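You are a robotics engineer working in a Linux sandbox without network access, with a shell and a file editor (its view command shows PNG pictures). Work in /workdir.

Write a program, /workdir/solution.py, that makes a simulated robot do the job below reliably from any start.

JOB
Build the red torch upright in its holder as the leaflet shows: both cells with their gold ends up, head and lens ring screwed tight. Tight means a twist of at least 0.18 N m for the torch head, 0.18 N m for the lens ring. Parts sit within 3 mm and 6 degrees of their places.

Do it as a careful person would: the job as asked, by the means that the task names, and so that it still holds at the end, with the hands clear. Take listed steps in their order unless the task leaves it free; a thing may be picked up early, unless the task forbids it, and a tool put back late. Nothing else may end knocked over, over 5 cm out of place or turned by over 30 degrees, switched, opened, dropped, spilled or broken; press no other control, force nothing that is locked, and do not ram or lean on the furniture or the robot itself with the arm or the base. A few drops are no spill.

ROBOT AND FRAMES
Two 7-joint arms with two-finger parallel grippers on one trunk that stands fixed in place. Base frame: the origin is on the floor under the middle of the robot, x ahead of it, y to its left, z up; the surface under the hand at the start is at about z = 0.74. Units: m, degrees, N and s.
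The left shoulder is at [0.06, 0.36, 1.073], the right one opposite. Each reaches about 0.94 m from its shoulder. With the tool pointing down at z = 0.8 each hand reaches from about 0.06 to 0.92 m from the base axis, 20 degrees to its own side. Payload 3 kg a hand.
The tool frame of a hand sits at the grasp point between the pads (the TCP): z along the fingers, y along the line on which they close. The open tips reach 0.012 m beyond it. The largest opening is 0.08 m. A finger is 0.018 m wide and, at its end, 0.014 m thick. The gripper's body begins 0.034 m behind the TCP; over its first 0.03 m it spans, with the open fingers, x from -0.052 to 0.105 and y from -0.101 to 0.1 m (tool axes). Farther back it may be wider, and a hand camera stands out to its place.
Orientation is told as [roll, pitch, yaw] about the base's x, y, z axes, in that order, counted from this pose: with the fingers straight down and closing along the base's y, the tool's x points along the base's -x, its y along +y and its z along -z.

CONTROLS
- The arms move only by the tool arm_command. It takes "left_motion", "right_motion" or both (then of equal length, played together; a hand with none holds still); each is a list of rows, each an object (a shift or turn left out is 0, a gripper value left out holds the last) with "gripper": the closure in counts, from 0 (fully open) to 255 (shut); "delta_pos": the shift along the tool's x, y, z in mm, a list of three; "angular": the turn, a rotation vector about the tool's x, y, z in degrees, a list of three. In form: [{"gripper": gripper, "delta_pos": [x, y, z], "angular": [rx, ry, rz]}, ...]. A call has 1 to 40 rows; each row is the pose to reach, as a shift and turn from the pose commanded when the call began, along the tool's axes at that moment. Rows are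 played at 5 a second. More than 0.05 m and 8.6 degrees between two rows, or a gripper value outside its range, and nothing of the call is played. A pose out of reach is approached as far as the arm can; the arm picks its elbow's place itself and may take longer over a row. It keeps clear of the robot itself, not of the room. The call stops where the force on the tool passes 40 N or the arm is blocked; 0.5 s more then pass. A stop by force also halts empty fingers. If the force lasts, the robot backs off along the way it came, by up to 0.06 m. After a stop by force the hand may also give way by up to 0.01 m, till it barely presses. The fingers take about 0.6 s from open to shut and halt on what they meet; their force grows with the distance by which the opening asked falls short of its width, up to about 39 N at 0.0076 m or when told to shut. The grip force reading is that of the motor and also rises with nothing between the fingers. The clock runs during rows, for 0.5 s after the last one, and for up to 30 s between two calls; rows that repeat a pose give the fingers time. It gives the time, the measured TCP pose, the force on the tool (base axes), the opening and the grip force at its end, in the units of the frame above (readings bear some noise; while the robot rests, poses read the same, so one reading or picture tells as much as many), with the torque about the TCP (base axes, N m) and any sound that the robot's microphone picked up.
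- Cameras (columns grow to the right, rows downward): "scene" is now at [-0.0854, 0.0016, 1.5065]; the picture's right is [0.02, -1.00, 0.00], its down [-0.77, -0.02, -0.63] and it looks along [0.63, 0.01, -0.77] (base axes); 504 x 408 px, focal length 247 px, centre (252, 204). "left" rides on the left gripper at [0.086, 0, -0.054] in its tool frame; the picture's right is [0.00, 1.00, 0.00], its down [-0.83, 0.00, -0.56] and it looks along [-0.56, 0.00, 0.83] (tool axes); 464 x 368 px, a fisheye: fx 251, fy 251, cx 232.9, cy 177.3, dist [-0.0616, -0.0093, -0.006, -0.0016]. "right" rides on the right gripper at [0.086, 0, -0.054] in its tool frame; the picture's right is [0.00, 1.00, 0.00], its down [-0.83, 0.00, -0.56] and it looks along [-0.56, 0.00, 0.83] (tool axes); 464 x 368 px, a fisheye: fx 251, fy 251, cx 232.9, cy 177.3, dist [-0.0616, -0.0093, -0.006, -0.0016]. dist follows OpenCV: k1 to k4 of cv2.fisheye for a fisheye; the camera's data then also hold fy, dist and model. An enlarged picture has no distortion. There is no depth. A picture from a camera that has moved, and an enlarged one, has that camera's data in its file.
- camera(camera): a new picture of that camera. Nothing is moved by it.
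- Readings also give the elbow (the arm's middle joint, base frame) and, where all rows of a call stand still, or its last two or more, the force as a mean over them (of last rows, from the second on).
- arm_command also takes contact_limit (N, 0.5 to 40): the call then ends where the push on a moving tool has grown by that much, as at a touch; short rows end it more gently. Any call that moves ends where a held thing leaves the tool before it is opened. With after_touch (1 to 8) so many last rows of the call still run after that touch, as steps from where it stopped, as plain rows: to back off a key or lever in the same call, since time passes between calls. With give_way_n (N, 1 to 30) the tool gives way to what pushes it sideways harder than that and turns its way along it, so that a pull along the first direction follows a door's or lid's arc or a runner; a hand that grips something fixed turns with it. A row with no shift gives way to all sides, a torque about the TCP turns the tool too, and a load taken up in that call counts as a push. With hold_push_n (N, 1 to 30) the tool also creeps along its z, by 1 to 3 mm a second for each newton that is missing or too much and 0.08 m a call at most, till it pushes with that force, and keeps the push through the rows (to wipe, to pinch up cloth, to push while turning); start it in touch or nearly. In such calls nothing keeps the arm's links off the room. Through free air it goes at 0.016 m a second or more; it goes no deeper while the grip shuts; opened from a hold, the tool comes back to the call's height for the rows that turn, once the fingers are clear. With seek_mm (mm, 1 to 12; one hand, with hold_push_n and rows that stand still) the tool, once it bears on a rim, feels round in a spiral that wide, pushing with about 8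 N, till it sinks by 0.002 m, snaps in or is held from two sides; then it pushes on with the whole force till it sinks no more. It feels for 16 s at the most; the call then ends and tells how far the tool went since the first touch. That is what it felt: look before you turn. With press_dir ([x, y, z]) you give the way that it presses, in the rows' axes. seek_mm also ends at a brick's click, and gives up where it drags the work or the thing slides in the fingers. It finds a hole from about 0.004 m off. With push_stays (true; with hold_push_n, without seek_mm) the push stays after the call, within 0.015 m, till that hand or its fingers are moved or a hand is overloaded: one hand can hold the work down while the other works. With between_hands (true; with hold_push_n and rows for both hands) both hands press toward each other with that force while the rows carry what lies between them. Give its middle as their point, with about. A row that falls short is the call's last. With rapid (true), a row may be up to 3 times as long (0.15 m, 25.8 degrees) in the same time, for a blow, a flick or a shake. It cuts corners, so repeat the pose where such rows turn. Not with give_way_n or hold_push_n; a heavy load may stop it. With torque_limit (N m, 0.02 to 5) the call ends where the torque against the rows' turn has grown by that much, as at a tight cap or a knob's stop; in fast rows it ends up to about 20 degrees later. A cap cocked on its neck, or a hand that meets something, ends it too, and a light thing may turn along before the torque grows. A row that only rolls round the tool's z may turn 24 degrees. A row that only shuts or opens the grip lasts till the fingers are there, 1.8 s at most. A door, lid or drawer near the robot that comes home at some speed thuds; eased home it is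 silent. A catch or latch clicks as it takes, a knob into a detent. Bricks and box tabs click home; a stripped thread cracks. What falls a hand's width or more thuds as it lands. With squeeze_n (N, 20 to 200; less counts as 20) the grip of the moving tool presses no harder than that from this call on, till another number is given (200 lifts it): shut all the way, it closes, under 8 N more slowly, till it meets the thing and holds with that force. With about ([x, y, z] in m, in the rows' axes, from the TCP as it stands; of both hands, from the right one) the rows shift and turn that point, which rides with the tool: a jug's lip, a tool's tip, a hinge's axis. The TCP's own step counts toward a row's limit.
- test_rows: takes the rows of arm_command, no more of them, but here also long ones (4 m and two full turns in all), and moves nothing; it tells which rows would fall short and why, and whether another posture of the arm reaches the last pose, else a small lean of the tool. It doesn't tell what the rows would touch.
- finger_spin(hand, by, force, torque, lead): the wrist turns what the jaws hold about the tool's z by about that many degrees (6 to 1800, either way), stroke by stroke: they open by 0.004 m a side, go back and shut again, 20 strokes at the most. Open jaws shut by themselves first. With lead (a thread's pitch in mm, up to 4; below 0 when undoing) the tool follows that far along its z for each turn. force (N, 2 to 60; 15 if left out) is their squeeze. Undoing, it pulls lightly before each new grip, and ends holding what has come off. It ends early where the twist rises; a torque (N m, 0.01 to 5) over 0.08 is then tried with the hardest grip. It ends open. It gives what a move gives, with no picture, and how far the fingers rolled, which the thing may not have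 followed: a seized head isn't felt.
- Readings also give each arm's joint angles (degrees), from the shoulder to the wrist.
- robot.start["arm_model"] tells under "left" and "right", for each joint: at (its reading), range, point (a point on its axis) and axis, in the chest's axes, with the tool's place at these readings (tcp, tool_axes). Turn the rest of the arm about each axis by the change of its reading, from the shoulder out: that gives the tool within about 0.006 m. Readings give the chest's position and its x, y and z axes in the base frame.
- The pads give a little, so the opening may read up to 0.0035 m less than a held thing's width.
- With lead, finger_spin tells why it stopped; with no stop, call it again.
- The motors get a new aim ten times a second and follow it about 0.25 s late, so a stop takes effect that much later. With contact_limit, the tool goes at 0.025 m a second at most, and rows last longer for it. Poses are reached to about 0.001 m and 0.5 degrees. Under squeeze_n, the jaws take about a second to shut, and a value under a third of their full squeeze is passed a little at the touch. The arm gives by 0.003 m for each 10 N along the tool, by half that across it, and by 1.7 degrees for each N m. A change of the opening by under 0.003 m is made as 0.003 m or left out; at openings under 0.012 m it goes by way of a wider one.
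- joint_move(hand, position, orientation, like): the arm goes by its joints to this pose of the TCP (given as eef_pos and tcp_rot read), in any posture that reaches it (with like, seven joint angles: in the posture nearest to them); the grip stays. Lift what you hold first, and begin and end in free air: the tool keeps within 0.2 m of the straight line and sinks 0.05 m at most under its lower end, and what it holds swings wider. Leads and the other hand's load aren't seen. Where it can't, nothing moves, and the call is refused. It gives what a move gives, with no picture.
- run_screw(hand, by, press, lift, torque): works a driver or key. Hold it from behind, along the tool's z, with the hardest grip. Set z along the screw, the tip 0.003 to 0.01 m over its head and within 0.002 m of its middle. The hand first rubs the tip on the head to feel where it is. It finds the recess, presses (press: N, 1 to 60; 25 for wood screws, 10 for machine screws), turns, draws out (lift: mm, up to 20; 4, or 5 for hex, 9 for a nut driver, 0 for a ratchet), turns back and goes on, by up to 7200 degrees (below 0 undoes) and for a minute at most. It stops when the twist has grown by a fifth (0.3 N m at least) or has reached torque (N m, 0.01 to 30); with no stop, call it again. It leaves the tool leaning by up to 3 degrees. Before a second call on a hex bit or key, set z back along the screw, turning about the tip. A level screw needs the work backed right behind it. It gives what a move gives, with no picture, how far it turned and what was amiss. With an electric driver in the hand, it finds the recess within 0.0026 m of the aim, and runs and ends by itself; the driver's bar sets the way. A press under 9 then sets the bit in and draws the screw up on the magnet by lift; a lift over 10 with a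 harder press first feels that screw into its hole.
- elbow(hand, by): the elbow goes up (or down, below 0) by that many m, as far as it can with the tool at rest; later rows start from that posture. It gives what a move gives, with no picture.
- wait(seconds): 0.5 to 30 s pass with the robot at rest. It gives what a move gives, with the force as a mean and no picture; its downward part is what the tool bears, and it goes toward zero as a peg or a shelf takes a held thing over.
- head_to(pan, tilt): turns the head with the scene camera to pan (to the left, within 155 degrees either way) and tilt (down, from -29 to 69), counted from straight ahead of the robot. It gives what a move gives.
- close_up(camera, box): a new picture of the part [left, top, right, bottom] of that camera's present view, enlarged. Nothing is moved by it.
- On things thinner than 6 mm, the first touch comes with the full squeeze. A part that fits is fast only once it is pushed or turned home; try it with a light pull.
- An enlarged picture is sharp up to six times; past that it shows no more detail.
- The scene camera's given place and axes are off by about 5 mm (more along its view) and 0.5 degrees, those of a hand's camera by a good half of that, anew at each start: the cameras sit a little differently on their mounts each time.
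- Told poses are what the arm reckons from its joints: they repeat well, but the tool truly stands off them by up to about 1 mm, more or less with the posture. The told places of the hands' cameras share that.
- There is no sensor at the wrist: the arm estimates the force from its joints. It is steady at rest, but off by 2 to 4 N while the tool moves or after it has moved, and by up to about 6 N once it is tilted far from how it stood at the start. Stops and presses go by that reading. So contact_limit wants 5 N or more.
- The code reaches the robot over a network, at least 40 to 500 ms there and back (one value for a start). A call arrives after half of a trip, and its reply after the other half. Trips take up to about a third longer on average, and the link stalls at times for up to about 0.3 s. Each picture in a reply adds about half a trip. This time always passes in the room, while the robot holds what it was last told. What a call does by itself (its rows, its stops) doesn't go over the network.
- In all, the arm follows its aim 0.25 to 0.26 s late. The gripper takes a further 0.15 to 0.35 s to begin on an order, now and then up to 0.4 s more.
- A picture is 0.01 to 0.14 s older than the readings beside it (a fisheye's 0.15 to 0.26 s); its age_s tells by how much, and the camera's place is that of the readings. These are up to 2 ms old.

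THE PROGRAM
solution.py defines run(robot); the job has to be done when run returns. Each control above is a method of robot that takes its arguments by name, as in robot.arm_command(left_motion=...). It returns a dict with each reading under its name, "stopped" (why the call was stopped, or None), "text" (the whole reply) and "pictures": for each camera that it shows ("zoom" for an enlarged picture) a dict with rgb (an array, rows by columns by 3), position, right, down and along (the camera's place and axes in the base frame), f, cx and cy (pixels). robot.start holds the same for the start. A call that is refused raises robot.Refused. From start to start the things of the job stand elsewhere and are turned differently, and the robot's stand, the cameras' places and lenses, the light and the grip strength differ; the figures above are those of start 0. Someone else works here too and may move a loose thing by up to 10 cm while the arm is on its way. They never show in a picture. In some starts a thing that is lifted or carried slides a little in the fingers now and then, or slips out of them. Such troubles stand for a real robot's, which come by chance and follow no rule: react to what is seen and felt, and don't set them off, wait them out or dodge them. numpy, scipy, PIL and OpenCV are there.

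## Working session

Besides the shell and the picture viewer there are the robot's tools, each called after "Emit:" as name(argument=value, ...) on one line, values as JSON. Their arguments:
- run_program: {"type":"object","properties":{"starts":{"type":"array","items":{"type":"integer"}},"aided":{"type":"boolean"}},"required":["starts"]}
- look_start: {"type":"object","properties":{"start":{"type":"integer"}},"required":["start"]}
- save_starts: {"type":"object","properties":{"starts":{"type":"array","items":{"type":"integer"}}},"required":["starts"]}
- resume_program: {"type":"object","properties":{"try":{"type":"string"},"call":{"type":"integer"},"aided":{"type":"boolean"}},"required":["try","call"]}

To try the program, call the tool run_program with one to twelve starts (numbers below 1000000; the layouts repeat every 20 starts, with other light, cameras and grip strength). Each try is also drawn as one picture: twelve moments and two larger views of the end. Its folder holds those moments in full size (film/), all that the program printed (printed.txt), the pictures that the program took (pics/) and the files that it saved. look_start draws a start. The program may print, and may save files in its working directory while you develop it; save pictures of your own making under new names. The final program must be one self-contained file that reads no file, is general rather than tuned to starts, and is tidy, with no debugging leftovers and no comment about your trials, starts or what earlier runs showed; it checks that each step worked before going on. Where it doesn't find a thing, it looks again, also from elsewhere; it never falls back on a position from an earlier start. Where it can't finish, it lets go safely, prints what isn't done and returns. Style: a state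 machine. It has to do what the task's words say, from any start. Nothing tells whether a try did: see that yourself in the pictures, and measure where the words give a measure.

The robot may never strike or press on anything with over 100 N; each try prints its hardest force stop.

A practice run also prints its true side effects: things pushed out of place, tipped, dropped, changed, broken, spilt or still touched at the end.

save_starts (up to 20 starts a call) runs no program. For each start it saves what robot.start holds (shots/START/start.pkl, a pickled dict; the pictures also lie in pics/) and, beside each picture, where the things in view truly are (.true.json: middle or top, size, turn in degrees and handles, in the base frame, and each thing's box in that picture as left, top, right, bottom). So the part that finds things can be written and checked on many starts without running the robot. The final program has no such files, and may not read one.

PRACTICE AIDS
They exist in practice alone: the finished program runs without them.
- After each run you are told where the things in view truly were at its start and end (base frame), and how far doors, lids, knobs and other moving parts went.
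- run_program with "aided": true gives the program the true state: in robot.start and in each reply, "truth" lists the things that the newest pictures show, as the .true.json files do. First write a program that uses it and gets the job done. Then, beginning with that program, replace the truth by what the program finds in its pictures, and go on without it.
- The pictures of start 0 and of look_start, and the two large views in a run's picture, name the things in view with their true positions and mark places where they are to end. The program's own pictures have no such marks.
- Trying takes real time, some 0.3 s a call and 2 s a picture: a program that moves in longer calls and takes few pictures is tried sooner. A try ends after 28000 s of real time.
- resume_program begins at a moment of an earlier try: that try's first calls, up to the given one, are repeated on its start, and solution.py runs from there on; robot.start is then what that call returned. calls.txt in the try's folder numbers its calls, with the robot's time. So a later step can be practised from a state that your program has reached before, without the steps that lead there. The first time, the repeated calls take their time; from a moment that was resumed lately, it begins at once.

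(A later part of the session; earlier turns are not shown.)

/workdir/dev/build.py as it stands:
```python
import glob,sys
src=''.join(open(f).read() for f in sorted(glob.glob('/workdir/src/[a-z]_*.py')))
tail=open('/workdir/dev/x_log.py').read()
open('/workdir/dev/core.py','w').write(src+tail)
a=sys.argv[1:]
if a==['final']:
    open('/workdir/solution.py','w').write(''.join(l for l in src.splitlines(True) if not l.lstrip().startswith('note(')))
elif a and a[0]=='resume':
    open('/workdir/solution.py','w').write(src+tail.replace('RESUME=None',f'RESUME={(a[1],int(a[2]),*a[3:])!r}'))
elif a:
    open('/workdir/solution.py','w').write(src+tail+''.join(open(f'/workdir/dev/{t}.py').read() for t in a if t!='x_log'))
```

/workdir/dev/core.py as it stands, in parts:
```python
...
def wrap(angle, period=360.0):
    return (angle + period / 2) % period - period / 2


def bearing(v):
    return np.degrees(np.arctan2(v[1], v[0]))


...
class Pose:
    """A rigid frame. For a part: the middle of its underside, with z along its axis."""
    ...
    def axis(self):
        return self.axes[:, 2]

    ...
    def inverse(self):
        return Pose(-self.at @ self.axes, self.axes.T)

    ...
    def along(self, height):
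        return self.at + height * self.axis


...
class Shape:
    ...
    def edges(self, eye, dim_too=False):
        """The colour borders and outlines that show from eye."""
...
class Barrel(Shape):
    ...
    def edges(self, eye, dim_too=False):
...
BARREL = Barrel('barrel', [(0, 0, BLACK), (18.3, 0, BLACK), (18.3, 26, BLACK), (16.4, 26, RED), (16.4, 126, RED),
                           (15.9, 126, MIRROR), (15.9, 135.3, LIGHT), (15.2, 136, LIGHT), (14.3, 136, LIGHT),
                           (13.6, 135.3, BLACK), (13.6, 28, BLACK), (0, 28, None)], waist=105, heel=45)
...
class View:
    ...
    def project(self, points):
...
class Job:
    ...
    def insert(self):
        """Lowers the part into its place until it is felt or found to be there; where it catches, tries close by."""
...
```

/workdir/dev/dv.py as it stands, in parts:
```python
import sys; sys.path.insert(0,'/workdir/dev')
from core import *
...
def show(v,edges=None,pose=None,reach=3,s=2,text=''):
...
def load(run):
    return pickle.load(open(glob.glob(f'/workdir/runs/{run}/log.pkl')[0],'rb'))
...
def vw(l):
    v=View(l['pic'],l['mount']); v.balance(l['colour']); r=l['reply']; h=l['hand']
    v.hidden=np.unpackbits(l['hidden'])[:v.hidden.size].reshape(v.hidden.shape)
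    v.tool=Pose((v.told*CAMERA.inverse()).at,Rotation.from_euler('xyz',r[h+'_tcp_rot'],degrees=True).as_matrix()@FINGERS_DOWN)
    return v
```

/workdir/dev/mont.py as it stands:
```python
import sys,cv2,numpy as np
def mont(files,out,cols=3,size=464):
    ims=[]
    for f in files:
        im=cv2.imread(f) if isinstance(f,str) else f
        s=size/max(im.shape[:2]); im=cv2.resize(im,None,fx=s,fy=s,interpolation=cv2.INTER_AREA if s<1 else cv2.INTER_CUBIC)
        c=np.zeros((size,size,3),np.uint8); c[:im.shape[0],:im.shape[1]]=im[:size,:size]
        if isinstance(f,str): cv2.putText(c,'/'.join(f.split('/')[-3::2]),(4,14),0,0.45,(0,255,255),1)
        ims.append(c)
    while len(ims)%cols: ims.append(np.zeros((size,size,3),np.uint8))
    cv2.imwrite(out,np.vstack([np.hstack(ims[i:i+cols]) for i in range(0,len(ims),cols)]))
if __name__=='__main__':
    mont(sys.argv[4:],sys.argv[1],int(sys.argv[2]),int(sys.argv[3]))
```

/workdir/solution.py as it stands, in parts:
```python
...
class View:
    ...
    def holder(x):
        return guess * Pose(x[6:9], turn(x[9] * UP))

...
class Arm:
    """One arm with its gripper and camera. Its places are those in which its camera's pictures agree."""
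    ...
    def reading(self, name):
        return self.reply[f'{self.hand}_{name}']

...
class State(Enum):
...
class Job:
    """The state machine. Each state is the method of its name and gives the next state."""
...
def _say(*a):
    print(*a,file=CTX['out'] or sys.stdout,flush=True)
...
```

Emit:
run_program(starts=[52,53,54,55,56,57,58,59,60,61,62,63], aided=false)

```text
start 52: the program ran to its end; ended at 564 s after 242 calls; force stops 0; side effects: none; picture: runs/028_start52/film.png
truly, at the start (base frame, m): torch barrel middle [0.651, -0.083, 0.808], turned 51.0 degrees; round cell middle [0.579, 0.138, 0.765], turned -149.0 degrees; round cell middle [0.668, 0.365, 0.765], turned 14.0 degrees; lamp insert middle [0.633, 0.206, 0.75], turned 63.0 degrees; mirror cup middle [0.527, -0.187, 0.758], turned 34.0 degrees; torch head middle [0.507, -0.091, 0.765], turned -86.0 degrees; lens ring middle [0.729, 0.05, 0.749], turned 41.0 degrees; lantern globe middle [0.54, -0.325, 0.782], turned -90.0 degrees; lantern hood middle [0.69, -0.36, 0.763], turned -90.0 degrees; diffuser middle [0.53, -0.43, 0.775], turned -90.0 degrees; leaflet middle [0.909, -0.021, 0.873], turned -86.0 degrees
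truly, at the end (base frame, m): torch barrel middle [0.63, 0.03, 0.818], turned 31.0 degrees; mirror cup middle [0.63, 0.03, 0.917], turned 38.0 degrees; torch head middle [0.63, 0.03, 0.901], turned -101.0 degrees; lens ring middle [0.63, 0.03, 0.929], turned -54.0 degrees; lantern globe middle [0.54, -0.325, 0.782], turned -90.0 degrees; diffuser middle [0.53, -0.43, 0.775], turned -90.0 degrees; lantern hood middle [0.69, -0.36, 0.763], turned -90.0 degrees; lantern base middle [0.63, -0.55, 0.815], turned -90.0 degrees; thumb nut middle [0.5, -0.52, 0.748], turned -90.0 degrees; thumb nut middle [0.5, -0.58, 0.748], turned -90.0 degrees; leaflet middle [0.899, -0.55, 0.873], turned -90.0 degrees
The torch is built.

start 53: the program ran to its end; ended at 518 s after 165 calls; force stops 0; side effects: none; picture: runs/028_start53/film.png
truly, at the start (base frame, m): torch barrel middle [0.793, 0.07, 0.808], turned 69.0 degrees; round cell middle [0.697, -0.196, 0.765], turned 2.0 degrees; round cell middle [0.669, 0.222, 0.765], turned -22.0 degrees; lamp insert middle [0.726, 0.285, 0.75], turned 171.0 degrees; mirror cup middle [0.681, 0.095, 0.758], turned -176.0 degrees; torch head middle [0.84, -0.1, 0.765], turned -21.0 degrees; lens ring middle [0.615, -0.092, 0.749], turned 19.0 degrees; lantern globe middle [0.64, -0.375, 0.782], turned -90.0 degrees; diffuser middle [0.63, -0.48, 0.775], turned -90.0 degrees; lantern hood middle [0.79, -0.41, 0.763], turned -90.0 degrees
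truly, at the end (base frame, m): torch barrel middle [0.73, -0.02, 0.818], turned 91.0 degrees; mirror cup middle [0.73, -0.02, 0.917], turned -175.0 degrees; torch head middle [0.73, -0.02, 0.901], turned -26.0 degrees; lens ring middle [0.73, -0.02, 0.929], turned 15.0 degrees; lantern globe middle [0.64, -0.375, 0.782], turned -90.0 degrees; diffuser middle [0.63, -0.48, 0.775], turned -90.0 degrees; lantern hood middle [0.79, -0.41, 0.763], turned -90.0 degrees; thumb nut middle [0.6, -0.57, 0.748], turned -90.0 degrees; lantern base middle [0.73, -0.6, 0.815], turned -90.0 degrees; thumb nut middle [0.6, -0.63, 0.748], turned -90.0 degrees
The torch is built.

start 54: the program ran to its end; ended at 625 s after 249 calls; force stops 0; side effects: none; picture: runs/028_start54/film.png
truly, at the start (base frame, m): torch barrel middle [0.806, 0.21, 0.808], turned -151.0 degrees; round cell middle [0.543, 0.276, 0.765], turned 3.0 degrees; round cell middle [0.601, 0.111, 0.765], turned 10.0 degrees; lamp insert middle [0.696, 0.184, 0.75], turned 49.0 degrees; mirror cup middle [0.793, -0.022, 0.758], turned -119.0 degrees; torch head middle [0.621, -0.062, 0.765], turned 12.0 degrees; lens ring middle [0.748, -0.136, 0.749], turned -25.0 degrees; lantern globe middle [0.59, -0.325, 0.782], turned -90.0 degrees; diffuser middle [0.58, -0.43, 0.775], turned -90.0 degrees; lantern hood middle [0.74, -0.36, 0.763], turned -90.0 degrees; thumb nut middle [0.55, -0.52, 0.748], turned -90.0 degrees; lantern base middle [0.68, -0.55, 0.815], turned -90.0 degrees
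truly, at the end (base frame, m): torch barrel middle [0.68, 0.03, 0.818], turned -150.0 degrees; mirror cup middle [0.68, 0.03, 0.917], turned -69.0 degrees; torch head middle [0.68, 0.03, 0.901], turned -10.0 degrees; lens ring middle [0.68, 0.03, 0.929], turned -42.0 degrees; lantern globe middle [0.59, -0.325, 0.782], turned -90.0 degrees; diffuser middle [0.58, -0.43, 0.775], turned -90.0 degrees; lantern hood middle [0.74, -0.36, 0.763], turned -90.0 degrees; thumb nut middle [0.55, -0.52, 0.748], turned -90.0 degrees; lantern base middle [0.68, -0.55, 0.815], turned -90.0 degrees; thumb nut middle [0.55, -0.58, 0.748], turned -90.0 degrees
The torch is built.

start 55: the program ran to its end; ended at 526 s after 157 calls; force stops 0; side effects: none; picture: runs/028_start55/film.png
truly, at the start (base frame, m): torch barrel middle [0.588, -0.236, 0.808], turned 159.0 degrees; round cell middle [0.627, 0.098, 0.765], turned -110.0 degrees; round cell middle [0.54, 0.045, 0.765], turned -19.0 degrees; lamp insert middle [0.624, 0.022, 0.75], turned -118.0 degrees; mirror cup middle [0.419, -0.115, 0.758], turned -143.0 degrees; torch head middle [0.457, 0.067, 0.765], turned -18.0 degrees; lens ring middle [0.424, -0.235, 0.749], turned 6.0 degrees; lantern globe middle [0.49, -0.425, 0.782], turned -90.0 degrees; diffuser middle [0.48, -0.53, 0.775], turned -90.0 degrees; leaflet middle [0.884, -0.083, 0.873], turned -87.0 degrees; lantern hood middle [0.64, -0.46, 0.763], turned -90.0 degrees; thumb nut middle [0.45, -0.62, 0.748], turned -90.0 degrees; lantern base middle [0.58, -0.65, 0.815], turned -90.0 degrees
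truly, at the end (base frame, m): torch barrel middle [0.58, -0.07, 0.818], turned 152.0 degrees; mirror cup middle [0.58, -0.07, 0.917], turned -148.0 degrees; torch head middle [0.58, -0.07, 0.901], turned -38.0 degrees; lens ring middle [0.58, -0.07, 0.929], turned -8.0 degrees; lantern globe middle [0.49, -0.425, 0.782], turned -90.0 degrees; lantern hood middle [0.64, -0.46, 0.763], turned -90.0 degrees; diffuser middle [0.48, -0.53, 0.775], turned -90.0 degrees; lantern base middle [0.58, -0.65, 0.815], turned -90.0 degrees
The torch is built.

start 56: the program ran to its end; ended at 443 s after 157 calls; force stops 0; side effects: none; picture: runs/028_start56/film.png
truly, at the start (base frame, m): torch barrel middle [0.711, 0.227, 0.808], turned -41.0 degrees; round cell middle [0.622, 0.235, 0.765], turned 106.0 degrees; round cell middle [0.794, 0.027, 0.765], turned -83.0 degrees; lamp insert middle [0.57, 0.359, 0.75], turned 80.0 degrees; mirror cup middle [0.515, -0.073, 0.758], turned 159.0 degrees; torch head middle [0.516, 0.049, 0.765], turned 52.0 degrees; lens ring middle [0.669, -0.129, 0.749], turned 44.0 degrees; lantern globe middle [0.59, -0.325, 0.782], turned -90.0 degrees; diffuser middle [0.58, -0.43, 0.775], turned -90.0 degrees; lantern hood middle [0.74, -0.36, 0.763], turned -90.0 degrees; thumb nut middle [0.55, -0.52, 0.748], turned -90.0 degrees
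truly, at the end (base frame, m): torch barrel middle [0.68, 0.03, 0.818], turned -30.0 degrees; mirror cup middle [0.68, 0.03, 0.917], turned 144.0 degrees; torch head middle [0.68, 0.03, 0.901], turned 39.0 degrees; lens ring middle [0.68, 0.03, 0.929], turned 26.0 degrees; lantern globe middle [0.59, -0.325, 0.782], turned -90.0 degrees; diffuser middle [0.58, -0.43, 0.775], turned -90.0 degrees; lantern hood middle [0.74, -0.36, 0.763], turned -90.0 degrees; thumb nut middle [0.55, -0.52, 0.748], turned -90.0 degrees; lantern base middle [0.68, -0.55, 0.815], turned -90.0 degrees; thumb nut middle [0.55, -0.58, 0.748], turned -90.0 degrees
The torch is built.

start 57: the program ran to its end; ended at 617 s after 222 calls; force stops 0; side effects: none; picture: runs/028_start57/film.png
truly, at the start (base frame, m): torch barrel middle [0.842, 0.067, 0.808], turned -169.0 degrees; round cell middle [0.78, 0.052, 0.765], turned 126.0 degrees; round cell middle [0.704, -0.18, 0.765], turned 49.0 degrees; lamp insert middle [0.612, -0.06, 0.75], turned 166.0 degrees; mirror cup middle [0.704, 0.068, 0.758], turned 98.0 degrees; torch head middle [0.608, -0.184, 0.765], turned -34.0 degrees; lens ring middle [0.617, -0.327, 0.749], turned 177.0 degrees; lantern globe middle [0.64, -0.425, 0.782], turned -90.0 degrees; diffuser middle [0.63, -0.53, 0.775], turned -90.0 degrees
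truly, at the end (base frame, m): torch barrel middle [0.73, -0.07, 0.818], turned 148.0 degrees; round cell middle [0.731, -0.07, 0.803], turned 123.0 degrees; round cell middle [0.731, -0.07, 0.853], turned 103.0 degrees; lamp insert middle [0.731, -0.07, 0.889], turned 162.0 degrees; mirror cup middle [0.73, -0.07, 0.917], turned 84.0 degrees; torch head middle [0.73, -0.07, 0.901], turned -58.0 degrees; lens ring middle [0.73, -0.07, 0.929], turned 166.0 degrees; lantern globe middle [0.639, -0.426, 0.782], turned -90.0 degrees; diffuser middle [0.63, -0.53, 0.775], turned -90.0 degrees; lantern hood middle [0.79, -0.46, 0.763], turned -90.0 degrees; thumb nut middle [0.6, -0.62, 0.748], turned -90.0 degrees
The torch is built.

start 58: the program ran to its end; ended at 514 s after 172 calls; force stops 0; side effects: none; picture: runs/028_start58/film.png
truly, at the start (base frame, m): torch barrel middle [0.578, -0.205, 0.808], turned -17.0 degrees; round cell middle [0.625, 0.084, 0.765], turned -4.0 degrees; round cell middle [0.49, 0.12, 0.765], turned 90.0 degrees; lamp insert middle [0.76, 0.103, 0.75], turned -114.0 degrees; mirror cup middle [0.675, -0.27, 0.758], turned 171.0 degrees; torch head middle [0.758, 0.028, 0.765], turned -30.0 degrees; lens ring middle [0.573, -0.311, 0.749], turned 126.0 degrees; lantern globe middle [0.59, -0.425, 0.782], turned -90.0 degrees; diffuser middle [0.58, -0.53, 0.775], turned -90.0 degrees; lantern hood middle [0.74, -0.46, 0.763], turned -90.0 degrees; thumb nut middle [0.55, -0.62, 0.748], turned -90.0 degrees; lantern base middle [0.68, -0.65, 0.815], turned -90.0 degrees; thumb nut middle [0.55, -0.68, 0.748], turned -90.0 degrees; bulb middle [0.58, -0.785, 0.767], turned -90.0 degrees; burnt bulb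 middle [0.67, -0.775, 0.767], turned -90.0 degrees
truly, at the end (base frame, m): torch barrel middle [0.68, -0.07, 0.818], turned -30.0 degrees; lamp insert middle [0.68, -0.07, 0.889], turned -107.0 degrees; mirror cup middle [0.68, -0.07, 0.917], turned 168.0 degrees; torch head middle [0.68, -0.07, 0.901], turned -39.0 degrees; lens ring middle [0.68, -0.07, 0.929], turned 117.0 degrees; lantern globe middle [0.59, -0.425, 0.782], turned -90.0 degrees; diffuser middle [0.58, -0.53, 0.775], turned -90.0 degrees; lantern hood middle [0.74, -0.46, 0.763], turned -90.0 degrees; leaflet middle [0.918, -0.179, 0.873], turned -92.0 degrees; thumb nut middle [0.55, -0.62, 0.748], turned -90.0 degrees; lantern base middle [0.68, -0.65, 0.815], turned -90.0 degrees
The torch is built.

start 59: the program ran to its end; ended at 498 s after 161 calls; force stops 0; side effects: none; picture: runs/028_start59/film.png
truly, at the start (base frame, m): torch barrel middle [0.534, 0.118, 0.808], turned -45.0 degrees; round cell middle [0.605, 0.215, 0.765], turned 72.0 degrees; round cell middle [0.396, 0.061, 0.765], turned -25.0 degrees; lamp insert middle [0.737, 0.223, 0.75], turned -145.0 degrees; mirror cup middle [0.686, 0.008, 0.758], turned -148.0 degrees; torch head middle [0.678, 0.133, 0.765], turned -9.0 degrees; lens ring middle [0.492, -0.069, 0.749], turned -133.0 degrees; lantern globe middle [0.49, -0.375, 0.782], turned -90.0 degrees; diffuser middle [0.48, -0.48, 0.775], turned -90.0 degrees; lantern hood middle [0.64, -0.41, 0.763], turned -90.0 degrees; thumb nut middle [0.45, -0.57, 0.748], turned -90.0 degrees
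truly, at the end (base frame, m): torch barrel middle [0.58, -0.02, 0.818], turned -29.0 degrees; mirror cup middle [0.58, -0.02, 0.917], turned -152.0 degrees; torch head middle [0.58, -0.02, 0.901], turned -21.0 degrees; lens ring middle [0.58, -0.02, 0.929], turned -139.0 degrees; lantern globe middle [0.49, -0.375, 0.782], turned -90.0 degrees; lantern hood middle [0.64, -0.41, 0.763], turned -90.0 degrees; diffuser middle [0.48, -0.48, 0.775], turned -90.0 degrees; lantern base middle [0.58, -0.6, 0.815], turned -90.0 degrees; thumb nut middle [0.45, -0.57, 0.748], turned -90.0 degrees; leaflet middle [0.849, -0.6, 0.873], turned -90.0 degrees
The torch is built.

start 60: the program ran to its end; ended at 614 s after 222 calls; force stops 0; side effects: none; picture: runs/028_start60/film.png
truly, at the start (base frame, m): torch barrel middle [0.634, 0.269, 0.808], turned -122.0 degrees; round cell middle [0.476, -0.089, 0.765], turned -83.0 degrees; round cell middle [0.517, 0.31, 0.765], turned 32.0 degrees; lamp insert middle [0.56, 0.157, 0.75], turned 143.0 degrees; mirror cup middle [0.513, 0.041, 0.758], turned -2.0 degrees; torch head middle [0.569, -0.206, 0.765], turned -101.0 degrees; lens ring middle [0.563, -0.098, 0.749], turned -133.0 degrees; leaflet middle [0.806, -0.037, 0.873], turned -99.0 degrees; lantern globe middle [0.54, -0.325, 0.782], turned -90.0 degrees; lantern hood middle [0.69, -0.36, 0.763], turned -90.0 degrees; diffuser middle [0.53, -0.43, 0.775], turned -90.0 degrees
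truly, at the end (base frame, m): torch barrel middle [0.63, 0.03, 0.818], turned -92.0 degrees; lamp insert middle [0.63, 0.03, 0.889], turned 33.0 degrees; mirror cup middle [0.63, 0.03, 0.917], turned 2.0 degrees; torch head middle [0.63, 0.03, 0.901], turned -108.0 degrees; lens ring middle [0.63, 0.03, 0.929], turned -143.0 degrees; lantern globe middle [0.54, -0.325, 0.782], turned -90.0 degrees; diffuser middle [0.53, -0.43, 0.775], turned -90.0 degrees; lantern hood middle [0.69, -0.36, 0.763], turned -90.0 degrees; lantern base middle [0.63, -0.55, 0.815], turned -90.0 degrees; thumb nut middle [0.5, -0.52, 0.748], turned -90.0 degrees; thumb nut middle [0.5, -0.58, 0.748], turned -90.0 degrees; leaflet middle [0.899, -0.55, 0.873], turned -90.0 degrees; leaflet middle [0.806, -0.037, 0.873], turned -99.0 degrees
The torch is built.

start 61: the program ran to its end; ended at 526 s after 171 calls; force stops 0; side effects: none; picture: runs/028_start61/film.png
truly, at the start (base frame, m): torch barrel middle [0.499, -0.051, 0.808], turned -113.0 degrees; round cell middle [0.629, 0.114, 0.765], turned -12.0 degrees; round cell middle [0.695, -0.108, 0.765], turned 158.0 degrees; lamp insert middle [0.711, 0.133, 0.75], turned 90.0 degrees; mirror cup middle [0.682, 0.034, 0.758], turned -135.0 degrees; torch head middle [0.444, -0.223, 0.765], turned 7.0 degrees; lens ring middle [0.568, -0.128, 0.749], turned 21.0 degrees; lantern globe middle [0.54, -0.375, 0.782], turned -90.0 degrees; diffuser middle [0.53, -0.48, 0.775], turned -90.0 degrees; lantern hood middle [0.69, -0.41, 0.763], turned -90.0 degrees; thumb nut middle [0.5, -0.57, 0.748], turned -90.0 degrees; lantern base middle [0.63, -0.6, 0.815], turned -90.0 degrees; leaflet middle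 [0.9, 0.035, 0.873], turned -102.0 degrees
truly, at the end (base frame, m): torch barrel middle [0.63, -0.02, 0.818], turned -90.0 degrees; lamp insert middle [0.63, -0.02, 0.889], turned 86.0 degrees; mirror cup middle [0.63, -0.02, 0.917], turned 168.0 degrees; torch head middle [0.63, -0.02, 0.901], turned -9.0 degrees; lens ring middle [0.63, -0.02, 0.929], turned 6.0 degrees; lantern globe middle [0.54, -0.375, 0.782], turned -90.0 degrees; diffuser middle [0.53, -0.48, 0.775], turned -90.0 degrees; lantern hood middle [0.69, -0.41, 0.763], turned -90.0 degrees; lantern base middle [0.63, -0.6, 0.815], turned -90.0 degrees; thumb nut middle [0.5, -0.57, 0.748], turned -90.0 degrees; thumb nut middle [0.5, -0.63, 0.748], turned -90.0 degrees
The torch is built.

start 62: the program ran to its end; ended at 575 s after 170 calls; force stops 0; side effects: none; picture: runs/028_start62/film.png
truly, at the start (base frame, m): torch barrel middle [0.408, 0.288, 0.808], turned 126.0 degrees; round cell middle [0.42, -0.046, 0.765], turned 15.0 degrees; round cell middle [0.584, 0.188, 0.765], turned -160.0 degrees; lamp insert middle [0.383, 0.041, 0.75], turned -66.0 degrees; mirror cup middle [0.487, 0.089, 0.758], turned -31.0 degrees; torch head middle [0.566, -0.14, 0.765], turned 84.0 degrees; lens ring middle [0.57, -0.055, 0.749], turned 35.0 degrees; lantern globe middle [0.44, -0.325, 0.782], turned -90.0 degrees; leaflet middle [0.801, 0.058, 0.873], turned -105.0 degrees; lantern hood middle [0.59, -0.36, 0.763], turned -90.0 degrees; diffuser middle [0.43, -0.43, 0.775], turned -90.0 degrees
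truly, at the end (base frame, m): torch barrel middle [0.53, 0.03, 0.818], turned 89.0 degrees; mirror cup middle [0.53, 0.03, 0.917], turned -18.0 degrees; torch head middle [0.53, 0.03, 0.901], turned 63.0 degrees; lens ring middle [0.53, 0.03, 0.929], turned 26.0 degrees; lantern hood middle [0.59, -0.36, 0.763], turned -90.0 degrees; lantern globe middle [0.44, -0.325, 0.782], turned -90.0 degrees; diffuser middle [0.43, -0.43, 0.775], turned -90.0 degrees; leaflet middle [0.799, -0.55, 0.873], turned -90.0 degrees; lantern base middle [0.53, -0.55, 0.815], turned -90.0 degrees; thumb nut middle [0.4, -0.52, 0.748], turned -90.0 degrees; leaflet middle [0.801, 0.058, 0.873], turned -105.0 degrees
The torch is built.

start 63: the program ran to its end; ended at 501 s after 168 calls; force stops 0; side effects: none; picture: runs/028_start63/film.png
truly, at the start (base frame, m): torch barrel middle [0.455, 0.117, 0.808], turned 114.0 degrees; round cell middle [0.512, 0.058, 0.765], turned -5.0 degrees; round cell middle [0.708, 0.075, 0.765], turned -151.0 degrees; lamp insert middle [0.588, -0.15, 0.75], turned -111.0 degrees; mirror cup middle [0.747, -0.248, 0.758], turned -161.0 degrees; torch head middle [0.727, -0.115, 0.765], turned -168.0 degrees; lens ring middle [0.481, -0.25, 0.749], turned -114.0 degrees; lantern globe middle [0.54, -0.375, 0.782], turned -90.0 degrees; diffuser middle [0.53, -0.48, 0.775], turned -90.0 degrees; lantern hood middle [0.69, -0.41, 0.763], turned -90.0 degrees; thumb nut middle [0.5, -0.57, 0.748], turned -90.0 degrees; lantern base middle [0.63, -0.6, 0.815], turned -90.0 degrees; thumb nut middle [0.5, -0.63, 0.748], turned -90.0 degrees
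truly, at the end (base frame, m): torch barrel middle [0.63, -0.02, 0.818], turned 91.0 degrees; round cell middle [0.629, -0.02, 0.853], turned -157.0 degrees; lamp insert middle [0.63, -0.02, 0.889], turned -117.0 degrees; mirror cup middle [0.63, -0.02, 0.917], turned -161.0 degrees; torch head middle [0.63, -0.02, 0.901], turned 179.0 degrees; lens ring middle [0.63, -0.02, 0.929], turned -122.0 degrees; lantern globe middle [0.54, -0.375, 0.782], turned -90.0 degrees; diffuser middle [0.53, -0.48, 0.775], turned -90.0 degrees; lantern hood middle [0.69, -0.41, 0.763], turned -90.0 degrees; lantern base middle [0.63, -0.6, 0.815], turned -90.0 degrees; thumb nut middle [0.5, -0.57, 0.748], turned -90.0 degrees; thumb nut middle [0.5, -0.63, 0.748], turned -90.0 degrees
The torch is built.
```

```bash
cd /workdir && python3 dev/ev3.py 028 | cut -c1-700; grep -h "CHECK->" runs/02[78]*/dbg.txt | awk '{for(i=1;i<=NF;i++) if($i=="share") print $(i+1)}' | sort | head -8 | tr '\n' ' '; echo; grep -h "finger_spin" runs/02[78]*/dbg.txt | sed 's/.*finger_spin\] //; s/ p\[.*//' | awk -F'|' '{print $3}' | sort | uniq -c; tail -22 runs/028_start57/dbg.txt | cut -c1-260
```

```text
start52 set lens0 |SLIP@170 lens found[lens0]/1 |SLIP@184 lens found[lens180]/1 !out of reach@192 set lens91 set lens25
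start53 
start54 !out of reach@48 set mirr0 INSERT->SET_DOWN@85 set barr1 |SLIP@114 cell found[cell90]/1 set cell6 |SLIP@226 lens found[lens0]/1
start55 
start56 
start57 |SLIP@46 barr found[barr0]/1 |SLIP@62 barr found[barr0]/1 A>moved@90 |SLIP@99 cell found[cell89]/1 (cell clear 2) set cell5 slide@168[-0.3 -0. 5.1][0. 0. 0.]
start58 A>moved@100 A>moved@104
start59 A>moved@57
start60 |SLIP@46 barr found[barr0]/1 INSERT->SET_DOWN@84 set barr1 A>moved@140 |SLIP@149 lamp found[lamp0]/1
start61 set mirr0
start62 |SLIP@147 lens found[lens0]/1 (lens clear 7)
start63 |SLIP@145 lens found[lens0]/1
0.56 0.57 0.57 0.62 0.63 0.63 0.68 0.68 
     37 
     48  stopped: the twist at the wrist rose to the torque asked for
171 352s CHECK->PLAN  share 0.96 off [-0.3  0.  -0.9] tilt [-0.1  0.6]
171 352s PLAN->APPROACH head right at [ 0.606 -0.183  0.781] yaw 28 tilt 0 clear 72 spare 202
175 358s APPROACH->GRASP  share 0.71 moved 2.3 lean 0
179 365s GRASP->CARRY gap 0.0493 held [-0.6  0.2 41. ] ax [0.1 0. ] share 0.72
183 376s INSERT->SCREW  slide [-0.3  0.1  0.4] [-0.2 -0.   0. ] 0.59 z 139.6
   [184 445s finger_spin] fingers rolled: 1020.0 | strokes: 7 p[0.7287, -0.071, 0.9176] F[2.3, 2.9, -1.7]
   [185 472s finger_spin] fingers rolled: 64.0 | strokes: 3 | stopped: the twist at the wrist rose to the torque asked for p[0.7284, -0.0705, 0.9173] F[1.4, -0.7, -2.7]
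188 474s CHECK->PLAN  share 0.77 off [ 1.2 -0.  -1.4] tilt [0.2 0.2]
188 474s PLAN->APPROACH mirror cup right at [0.7062 0.0713 0.776 ] yaw 64 tilt -10 clear 24 spare 27
192 479s APPROACH->GRASP  share 0.94 moved 6.2 lean 0
196 485s GRASP->CARRY gap 0.0463 held [ 6.1  0.3 35.2] ax [-9.7 -0. ] share 0.90
201 496s INSERT->CHECK  slide [0.1 0.1 0. ] [-0.1 -0.   0. ] 0.77 z 166.1
204 498s CHECK->PLAN  share 0.94 off [-0.3 -0.4  0.3] tilt [0.1 0.1]
204 498s PLAN->APPROACH lens ring right at [ 0.6144 -0.3255  0.756 ] yaw -36 tilt 0 clear 14 spare 215
208 504s APPROACH->GRASP  share 0.79 moved 2.4 lean 0
212 510s GRASP->CARRY gap 0.0545 held [-0.7  0.1 16. ] ax [-0. -0.] share 0.95
   [216 521s arm_command] stopped in row 9 (right hand): TOUCH p[0.7299, -0.0702, 0.9394] F[1.9, 2.2, -0.2]
216 521s INSERT->SCREW  slide [ 1.1 -0.  -0.7] [-1.1 -0.  -0. ] 0.91 z 184.6
   [217 586s finger_spin] fingers rolled: 950.0 | strokes: 6 p[0.7269, -0.0708, 0.9353] F[1.4, -0.5, 0.1]
   [218 612s finger_spin] fingers rolled: 142.0 | strokes: 3 | stopped: the twist at the wrist rose to the torque asked for p[0.7266, -0.0707, 0.9347] F[1.6, 2.1, -0.3]
221 614s CHECK->FINISH  share 0.87 off [ 0.2  0.2 -1. ] tilt [0.3 0.1]
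222 617s FINISH->END 
```

```bash
cd /workdir && for s in 54 60; do grep -B12 -A6 "INSERT->SET_DOWN" runs/028_start$s/dbg.txt | cut -c1-480 | sed 's/arm_command. stopped in//'; echo; done; grep -A12 "^.*\[99 " runs/028_start57/dbg.txt | cut -c1-250
```

```text
   [48 96s elbow] right hand out of reach, approached as far as the arm can: row 1 p[0.5209, -0.1232, 0.7923] F[-2.5, -1.7, 2.5]
   [49 98s  row 5 (right hand): TOUCH p[0.5209, -0.1228, 0.7759] F[-1.9, -2.7, 4.9]
51 101s SET_DOWN->PLAN  to [ 0.52  -0.124  0.777] yaw 87 tilt -20 lean 0
52 111s PLAN->APPROACH barrel left at [0.8078 0.2076 0.862 ] yaw -22 tilt 0 clear 38 spare 20
56 115s APPROACH->GRASP  share 0.72 moved 2.7 lean 0
60 127s GRASP->CARRY gap 0.0325 held [  0.6   0.4 122.8] ax [-0.2 -0.1] share 0.77
   [64 137s  row 9 (left hand): TOUCH p[0.6818, 0.0289, 0.8936] F[0.1, 0.6, 0.3]
   [68 142s  row 7 (left hand): TOUCH p[0.6826, 0.029, 0.8941] F[1.8, -2.9, 0.3]
   [72 148s  row 8 (left hand): TOUCH p[0.6816, 0.0293, 0.8933] F[2.3, -1.7, -0.1]
   [76 153s  row 7 (left hand): TOUCH p[0.6821, 0.0295, 0.8935] F[1.4, -1.4, 0.8]
   [80 158s  row 7 (left hand): TOUCH p[0.6829, 0.0282, 0.8936] F[0.6, 0.5, -0.8]
   [84 164s  row 7 (left hand): TOUCH p[0.682, 0.0295, 0.8933] F[0.0, -1.5, -1.4]
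85 165s INSERT->SET_DOWN  slide [ 0.2 -0.7  0.1] [ 0.   0.2 -0. ] 0.60 slide [-0.  -0.1 -0.1] [0. 0. 0.] 0.53 slide [ 1.  -0.4 -0.1] [-0.4  0.2  0. ] 0.55 slide [ 0.7  0.1 -0.1] [-0.4 -0.1  0. ] 0.52 slide [ 0.8 -0.1 -0.1] [-0.4  0.1  0. ] 0.53 slide [ 0.3 -0.  -0.1] [-0.3  0.   0. ] 0.53
89 174s SET_DOWN->PLAN  to [0.65  0.42  0.863] yaw -24 tilt 0 lean 1
89 174s PLAN->APPROACH barrel left at [0.6483 0.4195 0.862 ] yaw -14 tilt 0 clear 108 spare 192
93 181s APPROACH->GRASP  share 0.71 moved 1.1 lean 0
97 192s GRASP->CARRY gap 0.0328 held [  0.3  -1.2 122. ] ax [-0.2  0.7] share 0.72
102 206s INSERT->CHECK  slide [-0.7 -0.2  0.1] [0.2 0.  0. ] 0.65 z 9.2
105 209s CHECK->PLAN  share 0.81 off [ 0.6 -0.3 -0.3] tilt [-0.6  0.2]

47 101s CARRY->SEARCH 
   stock - [] + ['barrel [0.633 0.267 0.807]']
51 105s SEARCH->PLAN  <barrel [0.633 0.267 0.807] 0 0.55>
51 105s PLAN->APPROACH barrel left at [0.6332 0.2675 0.8609] yaw -39 tilt 0 clear 112 spare 203
55 122s APPROACH->GRASP  share 0.69 moved 0.4 lean 0
59 135s GRASP->CARRY gap 0.0324 held [  1.1   0.8 121.3] ax [-0.3 -0.4] share 0.74
   [63 146s  row 9 (left hand): TOUCH p[0.6314, 0.0291, 0.8919] F[1.3, 1.6, 1.7]
   [67 152s  row 7 (left hand): TOUCH p[0.6324, 0.0296, 0.8921] F[0.4, -0.8, 1.6]
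   [71 157s  row 7 (left hand): TOUCH p[0.6301, 0.0293, 0.892] F[0.4, -1.1, 1.0]
   [75 164s  row 7 (left hand): TOUCH p[0.6322, 0.0293, 0.8913] F[1.5, 0.1, 1.8]
   [79 169s  row 7 (left hand): TOUCH p[0.6311, 0.0287, 0.8928] F[0.1, -1.5, -0.6]
   [83 175s  row 7 (left hand): TOUCH p[0.632, 0.0288, 0.8916] F[0.0, 0.8, 1.2]
84 176s INSERT->SET_DOWN  slide [-0.3  0.2  0.3] [-0. -0.  0.] 0.69 slide [-0.3  0.3 -0.1] [ 0.1 -0.1  0. ] 0.64 slide [ 0.2  0.3 -0.2] [-0.  -0.1  0. ] 0.64 slide [-1.9  0.4 -0.1] [ 0.9 -0.2  0. ] 0.64 slide [-0.2 -0.1 -0. ] [ 0.1  0.1 -0. ] 0.65 slide [-0.8  0.2 -0.1] [ 0.4 -0.1  0. ] 0.65
88 185s SET_DOWN->PLAN  to [0.646 0.259 0.862] yaw -10 tilt 0 lean 1
88 185s PLAN->APPROACH barrel left at [0.6493 0.2608 0.862 ] yaw -40 tilt 0 clear 94 spare 186
92 193s APPROACH->GRASP  share 0.69 moved 2.4 lean 0
96 205s GRASP->CARRY gap 0.0324 held [ -0.6  -0.4 122.4] ax [0.2 0.2] share 0.69
101 218s INSERT->CHECK  slide [-0.3 -0.1  0.1] [0. 0. 0.] 0.66 z 9.1
104 220s CHECK->PLAN  share 0.68 off [ 0.5 -0.5 -0.9] tilt [0.  0.2]

   [99 217s arm_command] heard: thud | stopped in row 10 (right hand): the held thing left the tool; the commanded pose is now the measured one p[0.6705, -0.2284, 0.953] F[0.2, 0.4, -3.0]
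100 218s CARRY->SEARCH 
   stock - [] + ['cell [ 0.691 -0.394  0.753]']
104 221s SEARCH->PLAN  <cell [ 0.691 -0.394  0.753] 89 0.95>
105 234s PLAN->APPROACH cell left at [0.7809 0.0508 0.783 ] yaw -53 tilt -20 clear 29 spare 42
109 239s APPROACH->GRASP  share 0.99 moved 3.9 lean 0
113 248s GRASP->CARRY gap 0.0256 held [14.2 -0.1 40.5] ax [-19.9  -0. ] share 0.94
118 259s INSERT->CHECK  slide [-0.3 -0.1  0.2] [ 0.1  0.1 -0. ] 0.77 z 118.9
121 261s CHECK->PLAN  share 0.82 off [-0.3  0.4 -0.1] tilt [-0.2  0.2]
122 270s PLAN->APPROACH cell right at [ 0.6894 -0.3766  0.7576] yaw 76 tilt 45 clear 2 spare 78
127 276s APPROACH->GRASP  share 1.00 moved 0.6 lean 89
131 284s GRASP->SET_DOWN gap 0.0254 held [27.1  0.9 35.5] ax [-39.1  -1.1] share 0.98
138 297s SET_DOWN->PLAN  to [ 0.713 -0.22   0.786] yaw 102 tilt -38 lean 5
```

```bash
cd /workdir && cat > dev/t_v.py <<'E'
import sys; sys.path.insert(0,'/workdir/dev')
from dv import *
ims=[]
for run,ns in (('028_start54',(56,60,63)),('028_start60',(55,59,62))):
  d=load(run)
  for i,l in enumerate(d['log']):
    if l['n'] in ns:
        v=vw(l); nxt=d['log'][i+1]
        if l['state']=='APPROACH': pose=Pose(*nxt['part'])
        else:
            held=Pose(*nxt['held']) if nxt['held'] else Pose(*l['held'])
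            pose=v.tool*held
        print(l['n'],l['state'],l['reply']['left_tcp_rot'],pose.at,np.degrees(pose.axis[:2]).round(1),wrap(bearing(pose.axes[:,0]),60))
        im=show(v,BARREL.edges(pose.inverse()(v.eye)),pose,s=4)
        c=(v.project(pose.along(0.012))*4).astype(int); h=230
        im=cv2.copyMakeBorder(im,h,h,h,h,0)[c[1]:c[1]+2*h,c[0]:c[0]+2*h].copy()
        im=np.clip(255*(im/255.)**0.6,0,255).astype(np.uint8)
        cv2.putText(im,f"{run[-2:]} {l['n']}",(6,26),0,0.9,(0,255,255),2); ims.append(im)
cv2.imwrite('view/hex.png',np.vstack([np.hstack(ims[:3]),np.hstack((ims+ims)[3:6])]))
E
python3 dev/t_v.py
```

```text
56 APPROACH [0.3, 0.1, -21.3] [0.8077 0.2101 0.7391] [0.1 0. ] -1.7400113270472843
60 GRASP [-0.1, -0.1, -21.7] [0.808  0.2102 0.7393] [ 0.1 -0. ] -0.8077003224913994
63 INSERT [-0.1, -0.1, -20.6] [0.6807 0.0291 0.799 ] [0.1 0.2] 0.31910255750884176
55 APPROACH [0.4, 0.1, -39.1] [0.6328 0.2675 0.7392] [0.  0.1] 26.16358951122423
59 GRASP [0.0, -0.2, -39.1] [0.6328 0.2677 0.7397] [-0.2 -0.3] 25.65768873990035
62 INSERT [-0.3, -0.1, -5.2] [0.6286 0.0304 0.7991] [ 0.2 -0.1] -0.4356797453040713
```

View /workdir/view/hex.png

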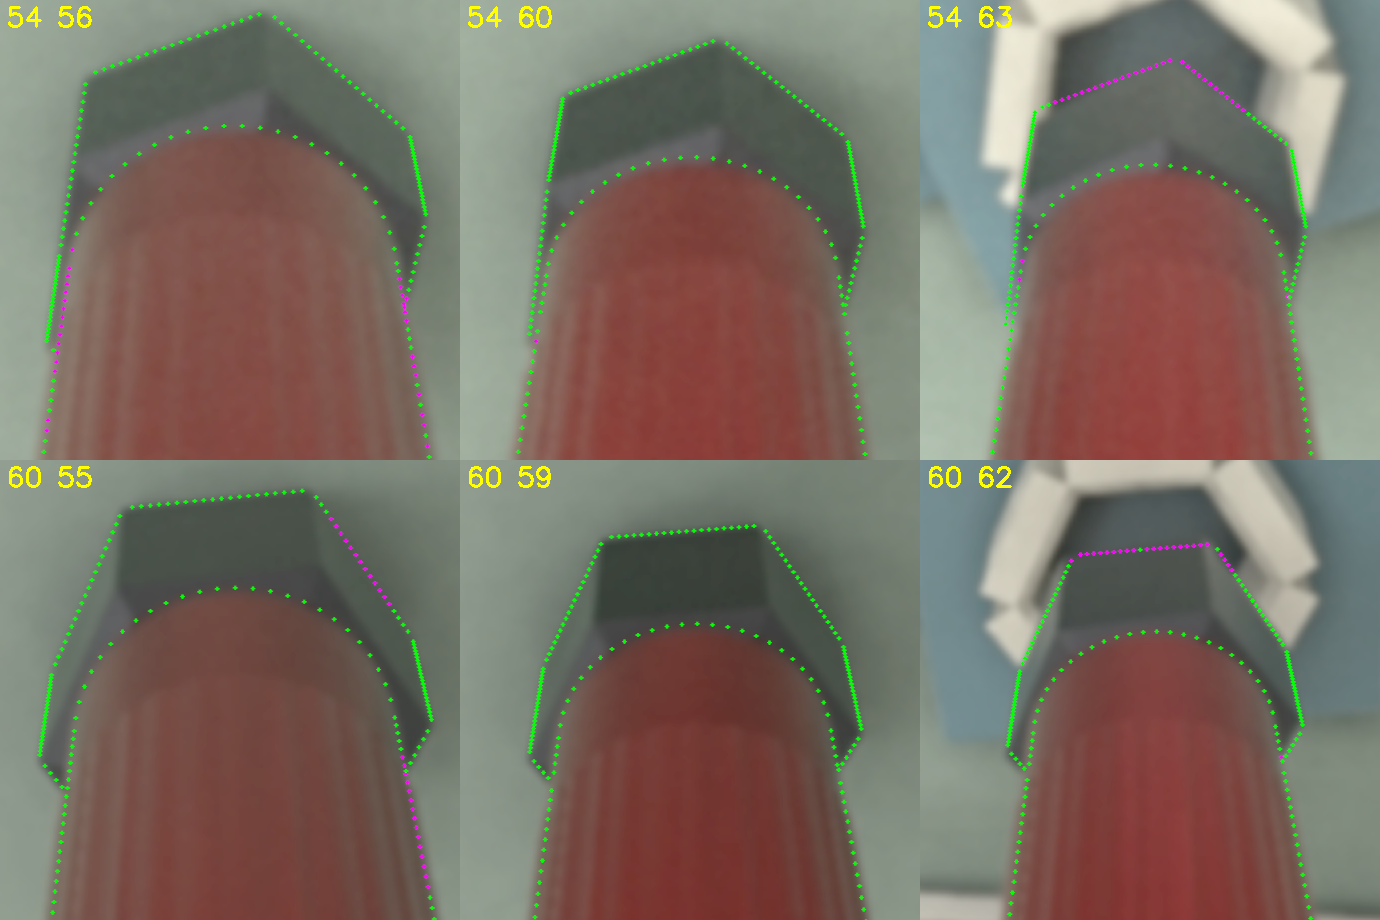

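```bash
cd /workdir && cat > dev/x_ins.py <<'E'

_ins=Job.insert; _fol=Arm.follow
def _tr(arm,tag):
    r=arm.robot.camera(camera='scene'); j=CTX['job']
    t=[t for t in r.get('truth') or [] if 'barrel' in t['name']]
    p=j.held and arm.tool*j.held
    _say(tag,[(np.round(t['centre'],4).tolist(),{k:v for k,v in t.items() if k in('turn','yaw','tilt','axes','quat')}) for t in t],'est',p and (p.along(.068),np.degrees(p.axis[:2]).round(1),round(wrap(bearing(p.axes[:,0]),60),1)),'holder',arm.holder.at,arm.reading('tcp_rot'))
    return t
def _f(self,path,gap=None,**o):
    r=_fol(self,path,gap,**o); _tr(self,'after'); return r
def _i(self):
    _say(_tr(self.arm,'before')); Arm.follow=_f; _ins(self); return State.END
Job.insert=_i
E
python3 - <<'E'
import sys; sys.path.insert(0,'/workdir/dev')
from dv import *
for r in ('028_start54','028_start60'): print([(n,s) for n,s,_ in load(r)['snap'] if n<90])
E
python3 dev/build.py resume 028_start54 61 INSERT && cat dev/x_ins.py >> solution.py
```

```text
[(37, 'PLAN'), (38, 'APPROACH'), (42, 'GRASP'), (46, 'SET_DOWN'), (51, 'PLAN'), (52, 'APPROACH'), (56, 'GRASP'), (60, 'CARRY'), (61, 'INSERT'), (85, 'SET_DOWN'), (89, 'PLAN'), (89, 'APPROACH')]
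[(37, 'PLAN'), (37, 'APPROACH'), (41, 'GRASP'), (45, 'CARRY'), (47, 'SEARCH'), (51, 'PLAN'), (51, 'APPROACH'), (55, 'GRASP'), (59, 'CARRY'), (60, 'INSERT'), (84, 'SET_DOWN'), (88, 'PLAN'), (88, 'APPROACH')]
```

Emit:
resume_program(try="028_start54", call=61, aided=true)

```text
start 54: the program ran to its end; ended at 168 s after 37 calls; force stops 0; side effects: ht barrel is still touched; picture: runs/029_start54/film.png
truly, at the start (base frame, m): torch barrel middle [0.806, 0.21, 0.808], turned -151.0 degrees; round cell middle [0.543, 0.276, 0.765], turned 3.0 degrees; round cell middle [0.601, 0.111, 0.765], turned 10.0 degrees; lamp insert middle [0.696, 0.184, 0.75], turned 49.0 degrees; mirror cup middle [0.793, -0.022, 0.758], turned -119.0 degrees; torch head middle [0.621, -0.062, 0.765], turned 12.0 degrees; lens ring middle [0.748, -0.136, 0.749], turned -25.0 degrees; lantern globe middle [0.59, -0.325, 0.782], turned -90.0 degrees; diffuser middle [0.58, -0.43, 0.775], turned -90.0 degrees; lantern hood middle [0.74, -0.36, 0.763], turned -90.0 degrees; thumb nut middle [0.55, -0.52, 0.748], turned -90.0 degrees; lantern base middle [0.68, -0.55, 0.815], turned -90.0 degrees
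truly, at the end (base frame, m): torch barrel middle [0.679, 0.032, 0.857], turned -145.0 degrees; round cell middle [0.543, 0.276, 0.765], turned 3.0 degrees; round cell middle [0.601, 0.111, 0.765], turned 10.0 degrees; lamp insert middle [0.696, 0.184, 0.75], turned 49.0 degrees; mirror cup middle [0.521, -0.125, 0.758], turned -67.0 degrees; torch head middle [0.621, -0.062, 0.765], turned 12.0 degrees; lens ring middle [0.748, -0.136, 0.749], turned -25.0 degrees; lantern globe middle [0.59, -0.325, 0.782], turned -90.0 degrees; leaflet middle [0.963, 0.15, 0.873], turned -95.0 degrees; diffuser middle [0.58, -0.43, 0.775], turned -90.0 degrees; lantern hood middle [0.74, -0.36, 0.763], turned -90.0 degrees; thumb nut middle [0.55, -0.52, 0.748], turned -90.0 degrees; lantern base middle [0.68, -0.55, 0.815], turned -90.0 degrees; thumb nut middle [0.55, -0.58, 0.748], turned -90.0 degrees
```

```bash
cd /workdir; cut -c1-330 runs/029_start54/dbg.txt
```

```text
before [([0.68, 0.029, 0.867], {'yaw': -144.0, 'tilt': 0})] est (array([0.6814, 0.0293, 0.867 ]), array([ 0.1, -0. ]), np.float64(0.3)) holder [0.6812 0.0302 0.74  ] [-0.1, -0.1, -20.6]
[{'name': 'torch barrel', 'centre': [0.68, 0.029, 0.867], 'size': [0.04, 0.035, 0.136], 'yaw': -144.0, 'tilt': 0, 'foot_top_z': [0.799, 0.935]}]
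   [65 137s arm_command] stopped in row 9 (left hand): TOUCH p[0.682, 0.0289, 0.8937] F[0.5, -3.1, -1.2]
after [([0.68, 0.03, 0.839], {'yaw': -145.0, 'tilt': 0})] est (array([0.6819, 0.0296, 0.8387]), array([-0. ,  0.3]), np.float64(-0.3)) holder [0.6812 0.0302 0.74  ] [-0.1, -0.2, -21.2]
after [([0.679, 0.032, 0.857], {'yaw': -144.0, 'tilt': 0})] est (array([0.6808, 0.0313, 0.8568]), array([ 0. , -0.2]), np.float64(0.2)) holder [0.6812 0.0302 0.74  ] [0.3, 0.0, -20.7]
   [71 143s arm_command] stopped in row 7 (left hand): TOUCH p[0.6832, 0.0287, 0.8938] F[1.6, -2.5, 0.2]
after [([0.681, 0.03, 0.839], {'yaw': -143.0, 'tilt': 1})] est (array([0.6824, 0.0295, 0.8388]), array([0.3, 0.3]), np.float64(2.0)) holder [0.6812 0.0302 0.74  ] [-0.1, -0.2, -18.9]
after [([0.679, 0.032, 0.857], {'yaw': -144.0, 'tilt': 0})] est (array([0.6808, 0.032 , 0.8567]), array([0.1, 0.4]), np.float64(0.2)) holder [0.6812 0.0302 0.74  ] [-0.1, -0.5, -20.7]
   [77 149s arm_command] stopped in row 7 (left hand): TOUCH p[0.6817, 0.0289, 0.8933] F[0.3, -1.2, -1.0]
after [([0.68, 0.03, 0.839], {'yaw': -147.0, 'tilt': 0})] est (array([0.681 , 0.0298, 0.8382]), array([0.1, 0.4]), np.float64(-1.9)) holder [0.6812 0.0302 0.74  ] [0.0, -1.1, -22.9]
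after [([0.68, 0.031, 0.858], {'yaw': -145.0, 'tilt': 0})] est (array([0.681 , 0.0308, 0.8573]), array([0.1, 0.4]), np.float64(0.1)) holder [0.6812 0.0302 0.74  ] [0.0, -1.1, -20.9]
   [83 154s arm_command] stopped in row 7 (left hand): TOUCH p[0.6819, 0.0298, 0.8935] F[0.2, -2.8, -0.7]
after [([0.68, 0.031, 0.839], {'yaw': -147.0, 'tilt': 1})] est (array([0.6815, 0.0305, 0.8381]), array([0. , 0.5]), np.float64(-1.9)) holder [0.6812 0.0302 0.74  ] [-0.2, -1.3, -22.9]
after [([0.68, 0.032, 0.857], {'yaw': -145.0, 'tilt': 0})] est (array([0.6813, 0.0316, 0.8563]), array([0.2, 0.1]), np.float64(0.1)) holder [0.6812 0.0302 0.74  ] [0.2, -1.0, -20.9]
   [89 160s arm_command] stopped in row 7 (left hand): TOUCH p[0.6821, 0.0286, 0.8936] F[2.2, -2.4, -1.6]
after [([0.68, 0.03, 0.839], {'yaw': -143.0, 'tilt': 0})] est (array([0.6812, 0.0297, 0.8386]), array([0.1, 0.2]), np.float64(1.8)) holder [0.6812 0.0302 0.74  ] [0.2, -1.2, -19.2]
after [([0.68, 0.031, 0.857], {'yaw': -144.0, 'tilt': 0})] est (array([0.6811, 0.0308, 0.8566]), array([0.2, 0.7]), np.float64(0.5)) holder [0.6812 0.0302 0.74  ] [-0.3, -1.3, -20.5]
   [95 166s arm_command] stopped in row 7 (left hand): TOUCH p[0.6823, 0.0287, 0.8935] F[0.7, -1.3, -1.9]
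after [([0.68, 0.03, 0.839], {'yaw': -145.0, 'tilt': 0})] est (array([0.6818, 0.0294, 0.8387]), array([0.1, 0.4]), np.float64(-0.1)) holder [0.6812 0.0302 0.74  ] [0.0, -1.3, -21.1]
after [([0.679, 0.032, 0.857], {'yaw': -145.0, 'tilt': 0})] est (array([0.6809, 0.0317, 0.8572]), array([0.2, 0.1]), np.float64(0.0)) holder [0.6812 0.0302 0.74  ] [0.2, -1.1, -21.0]
98 167s INSERT->SET_DOWN  slide [-0.  -0.7  0.1] [ 0.1  0.2 -0. ] 0.57 slide [ 0.9 -0.3 -0.1] [-0.3  0.2  0. ] 0.57 slide [ 1.3 -0.1 -0. ] [-0.6  0.1  0. ] 0.56 slide [0.1 0.1 0. ] [-0.1 -0.   0. ] 0.55 slide [ 0.5 -0.2 -0.1] [-0.2  0.1  0. ] 0.56 slide [ 0.5  0.2 -0.1] [-0.3 -0.2  0. ] 0.52
```

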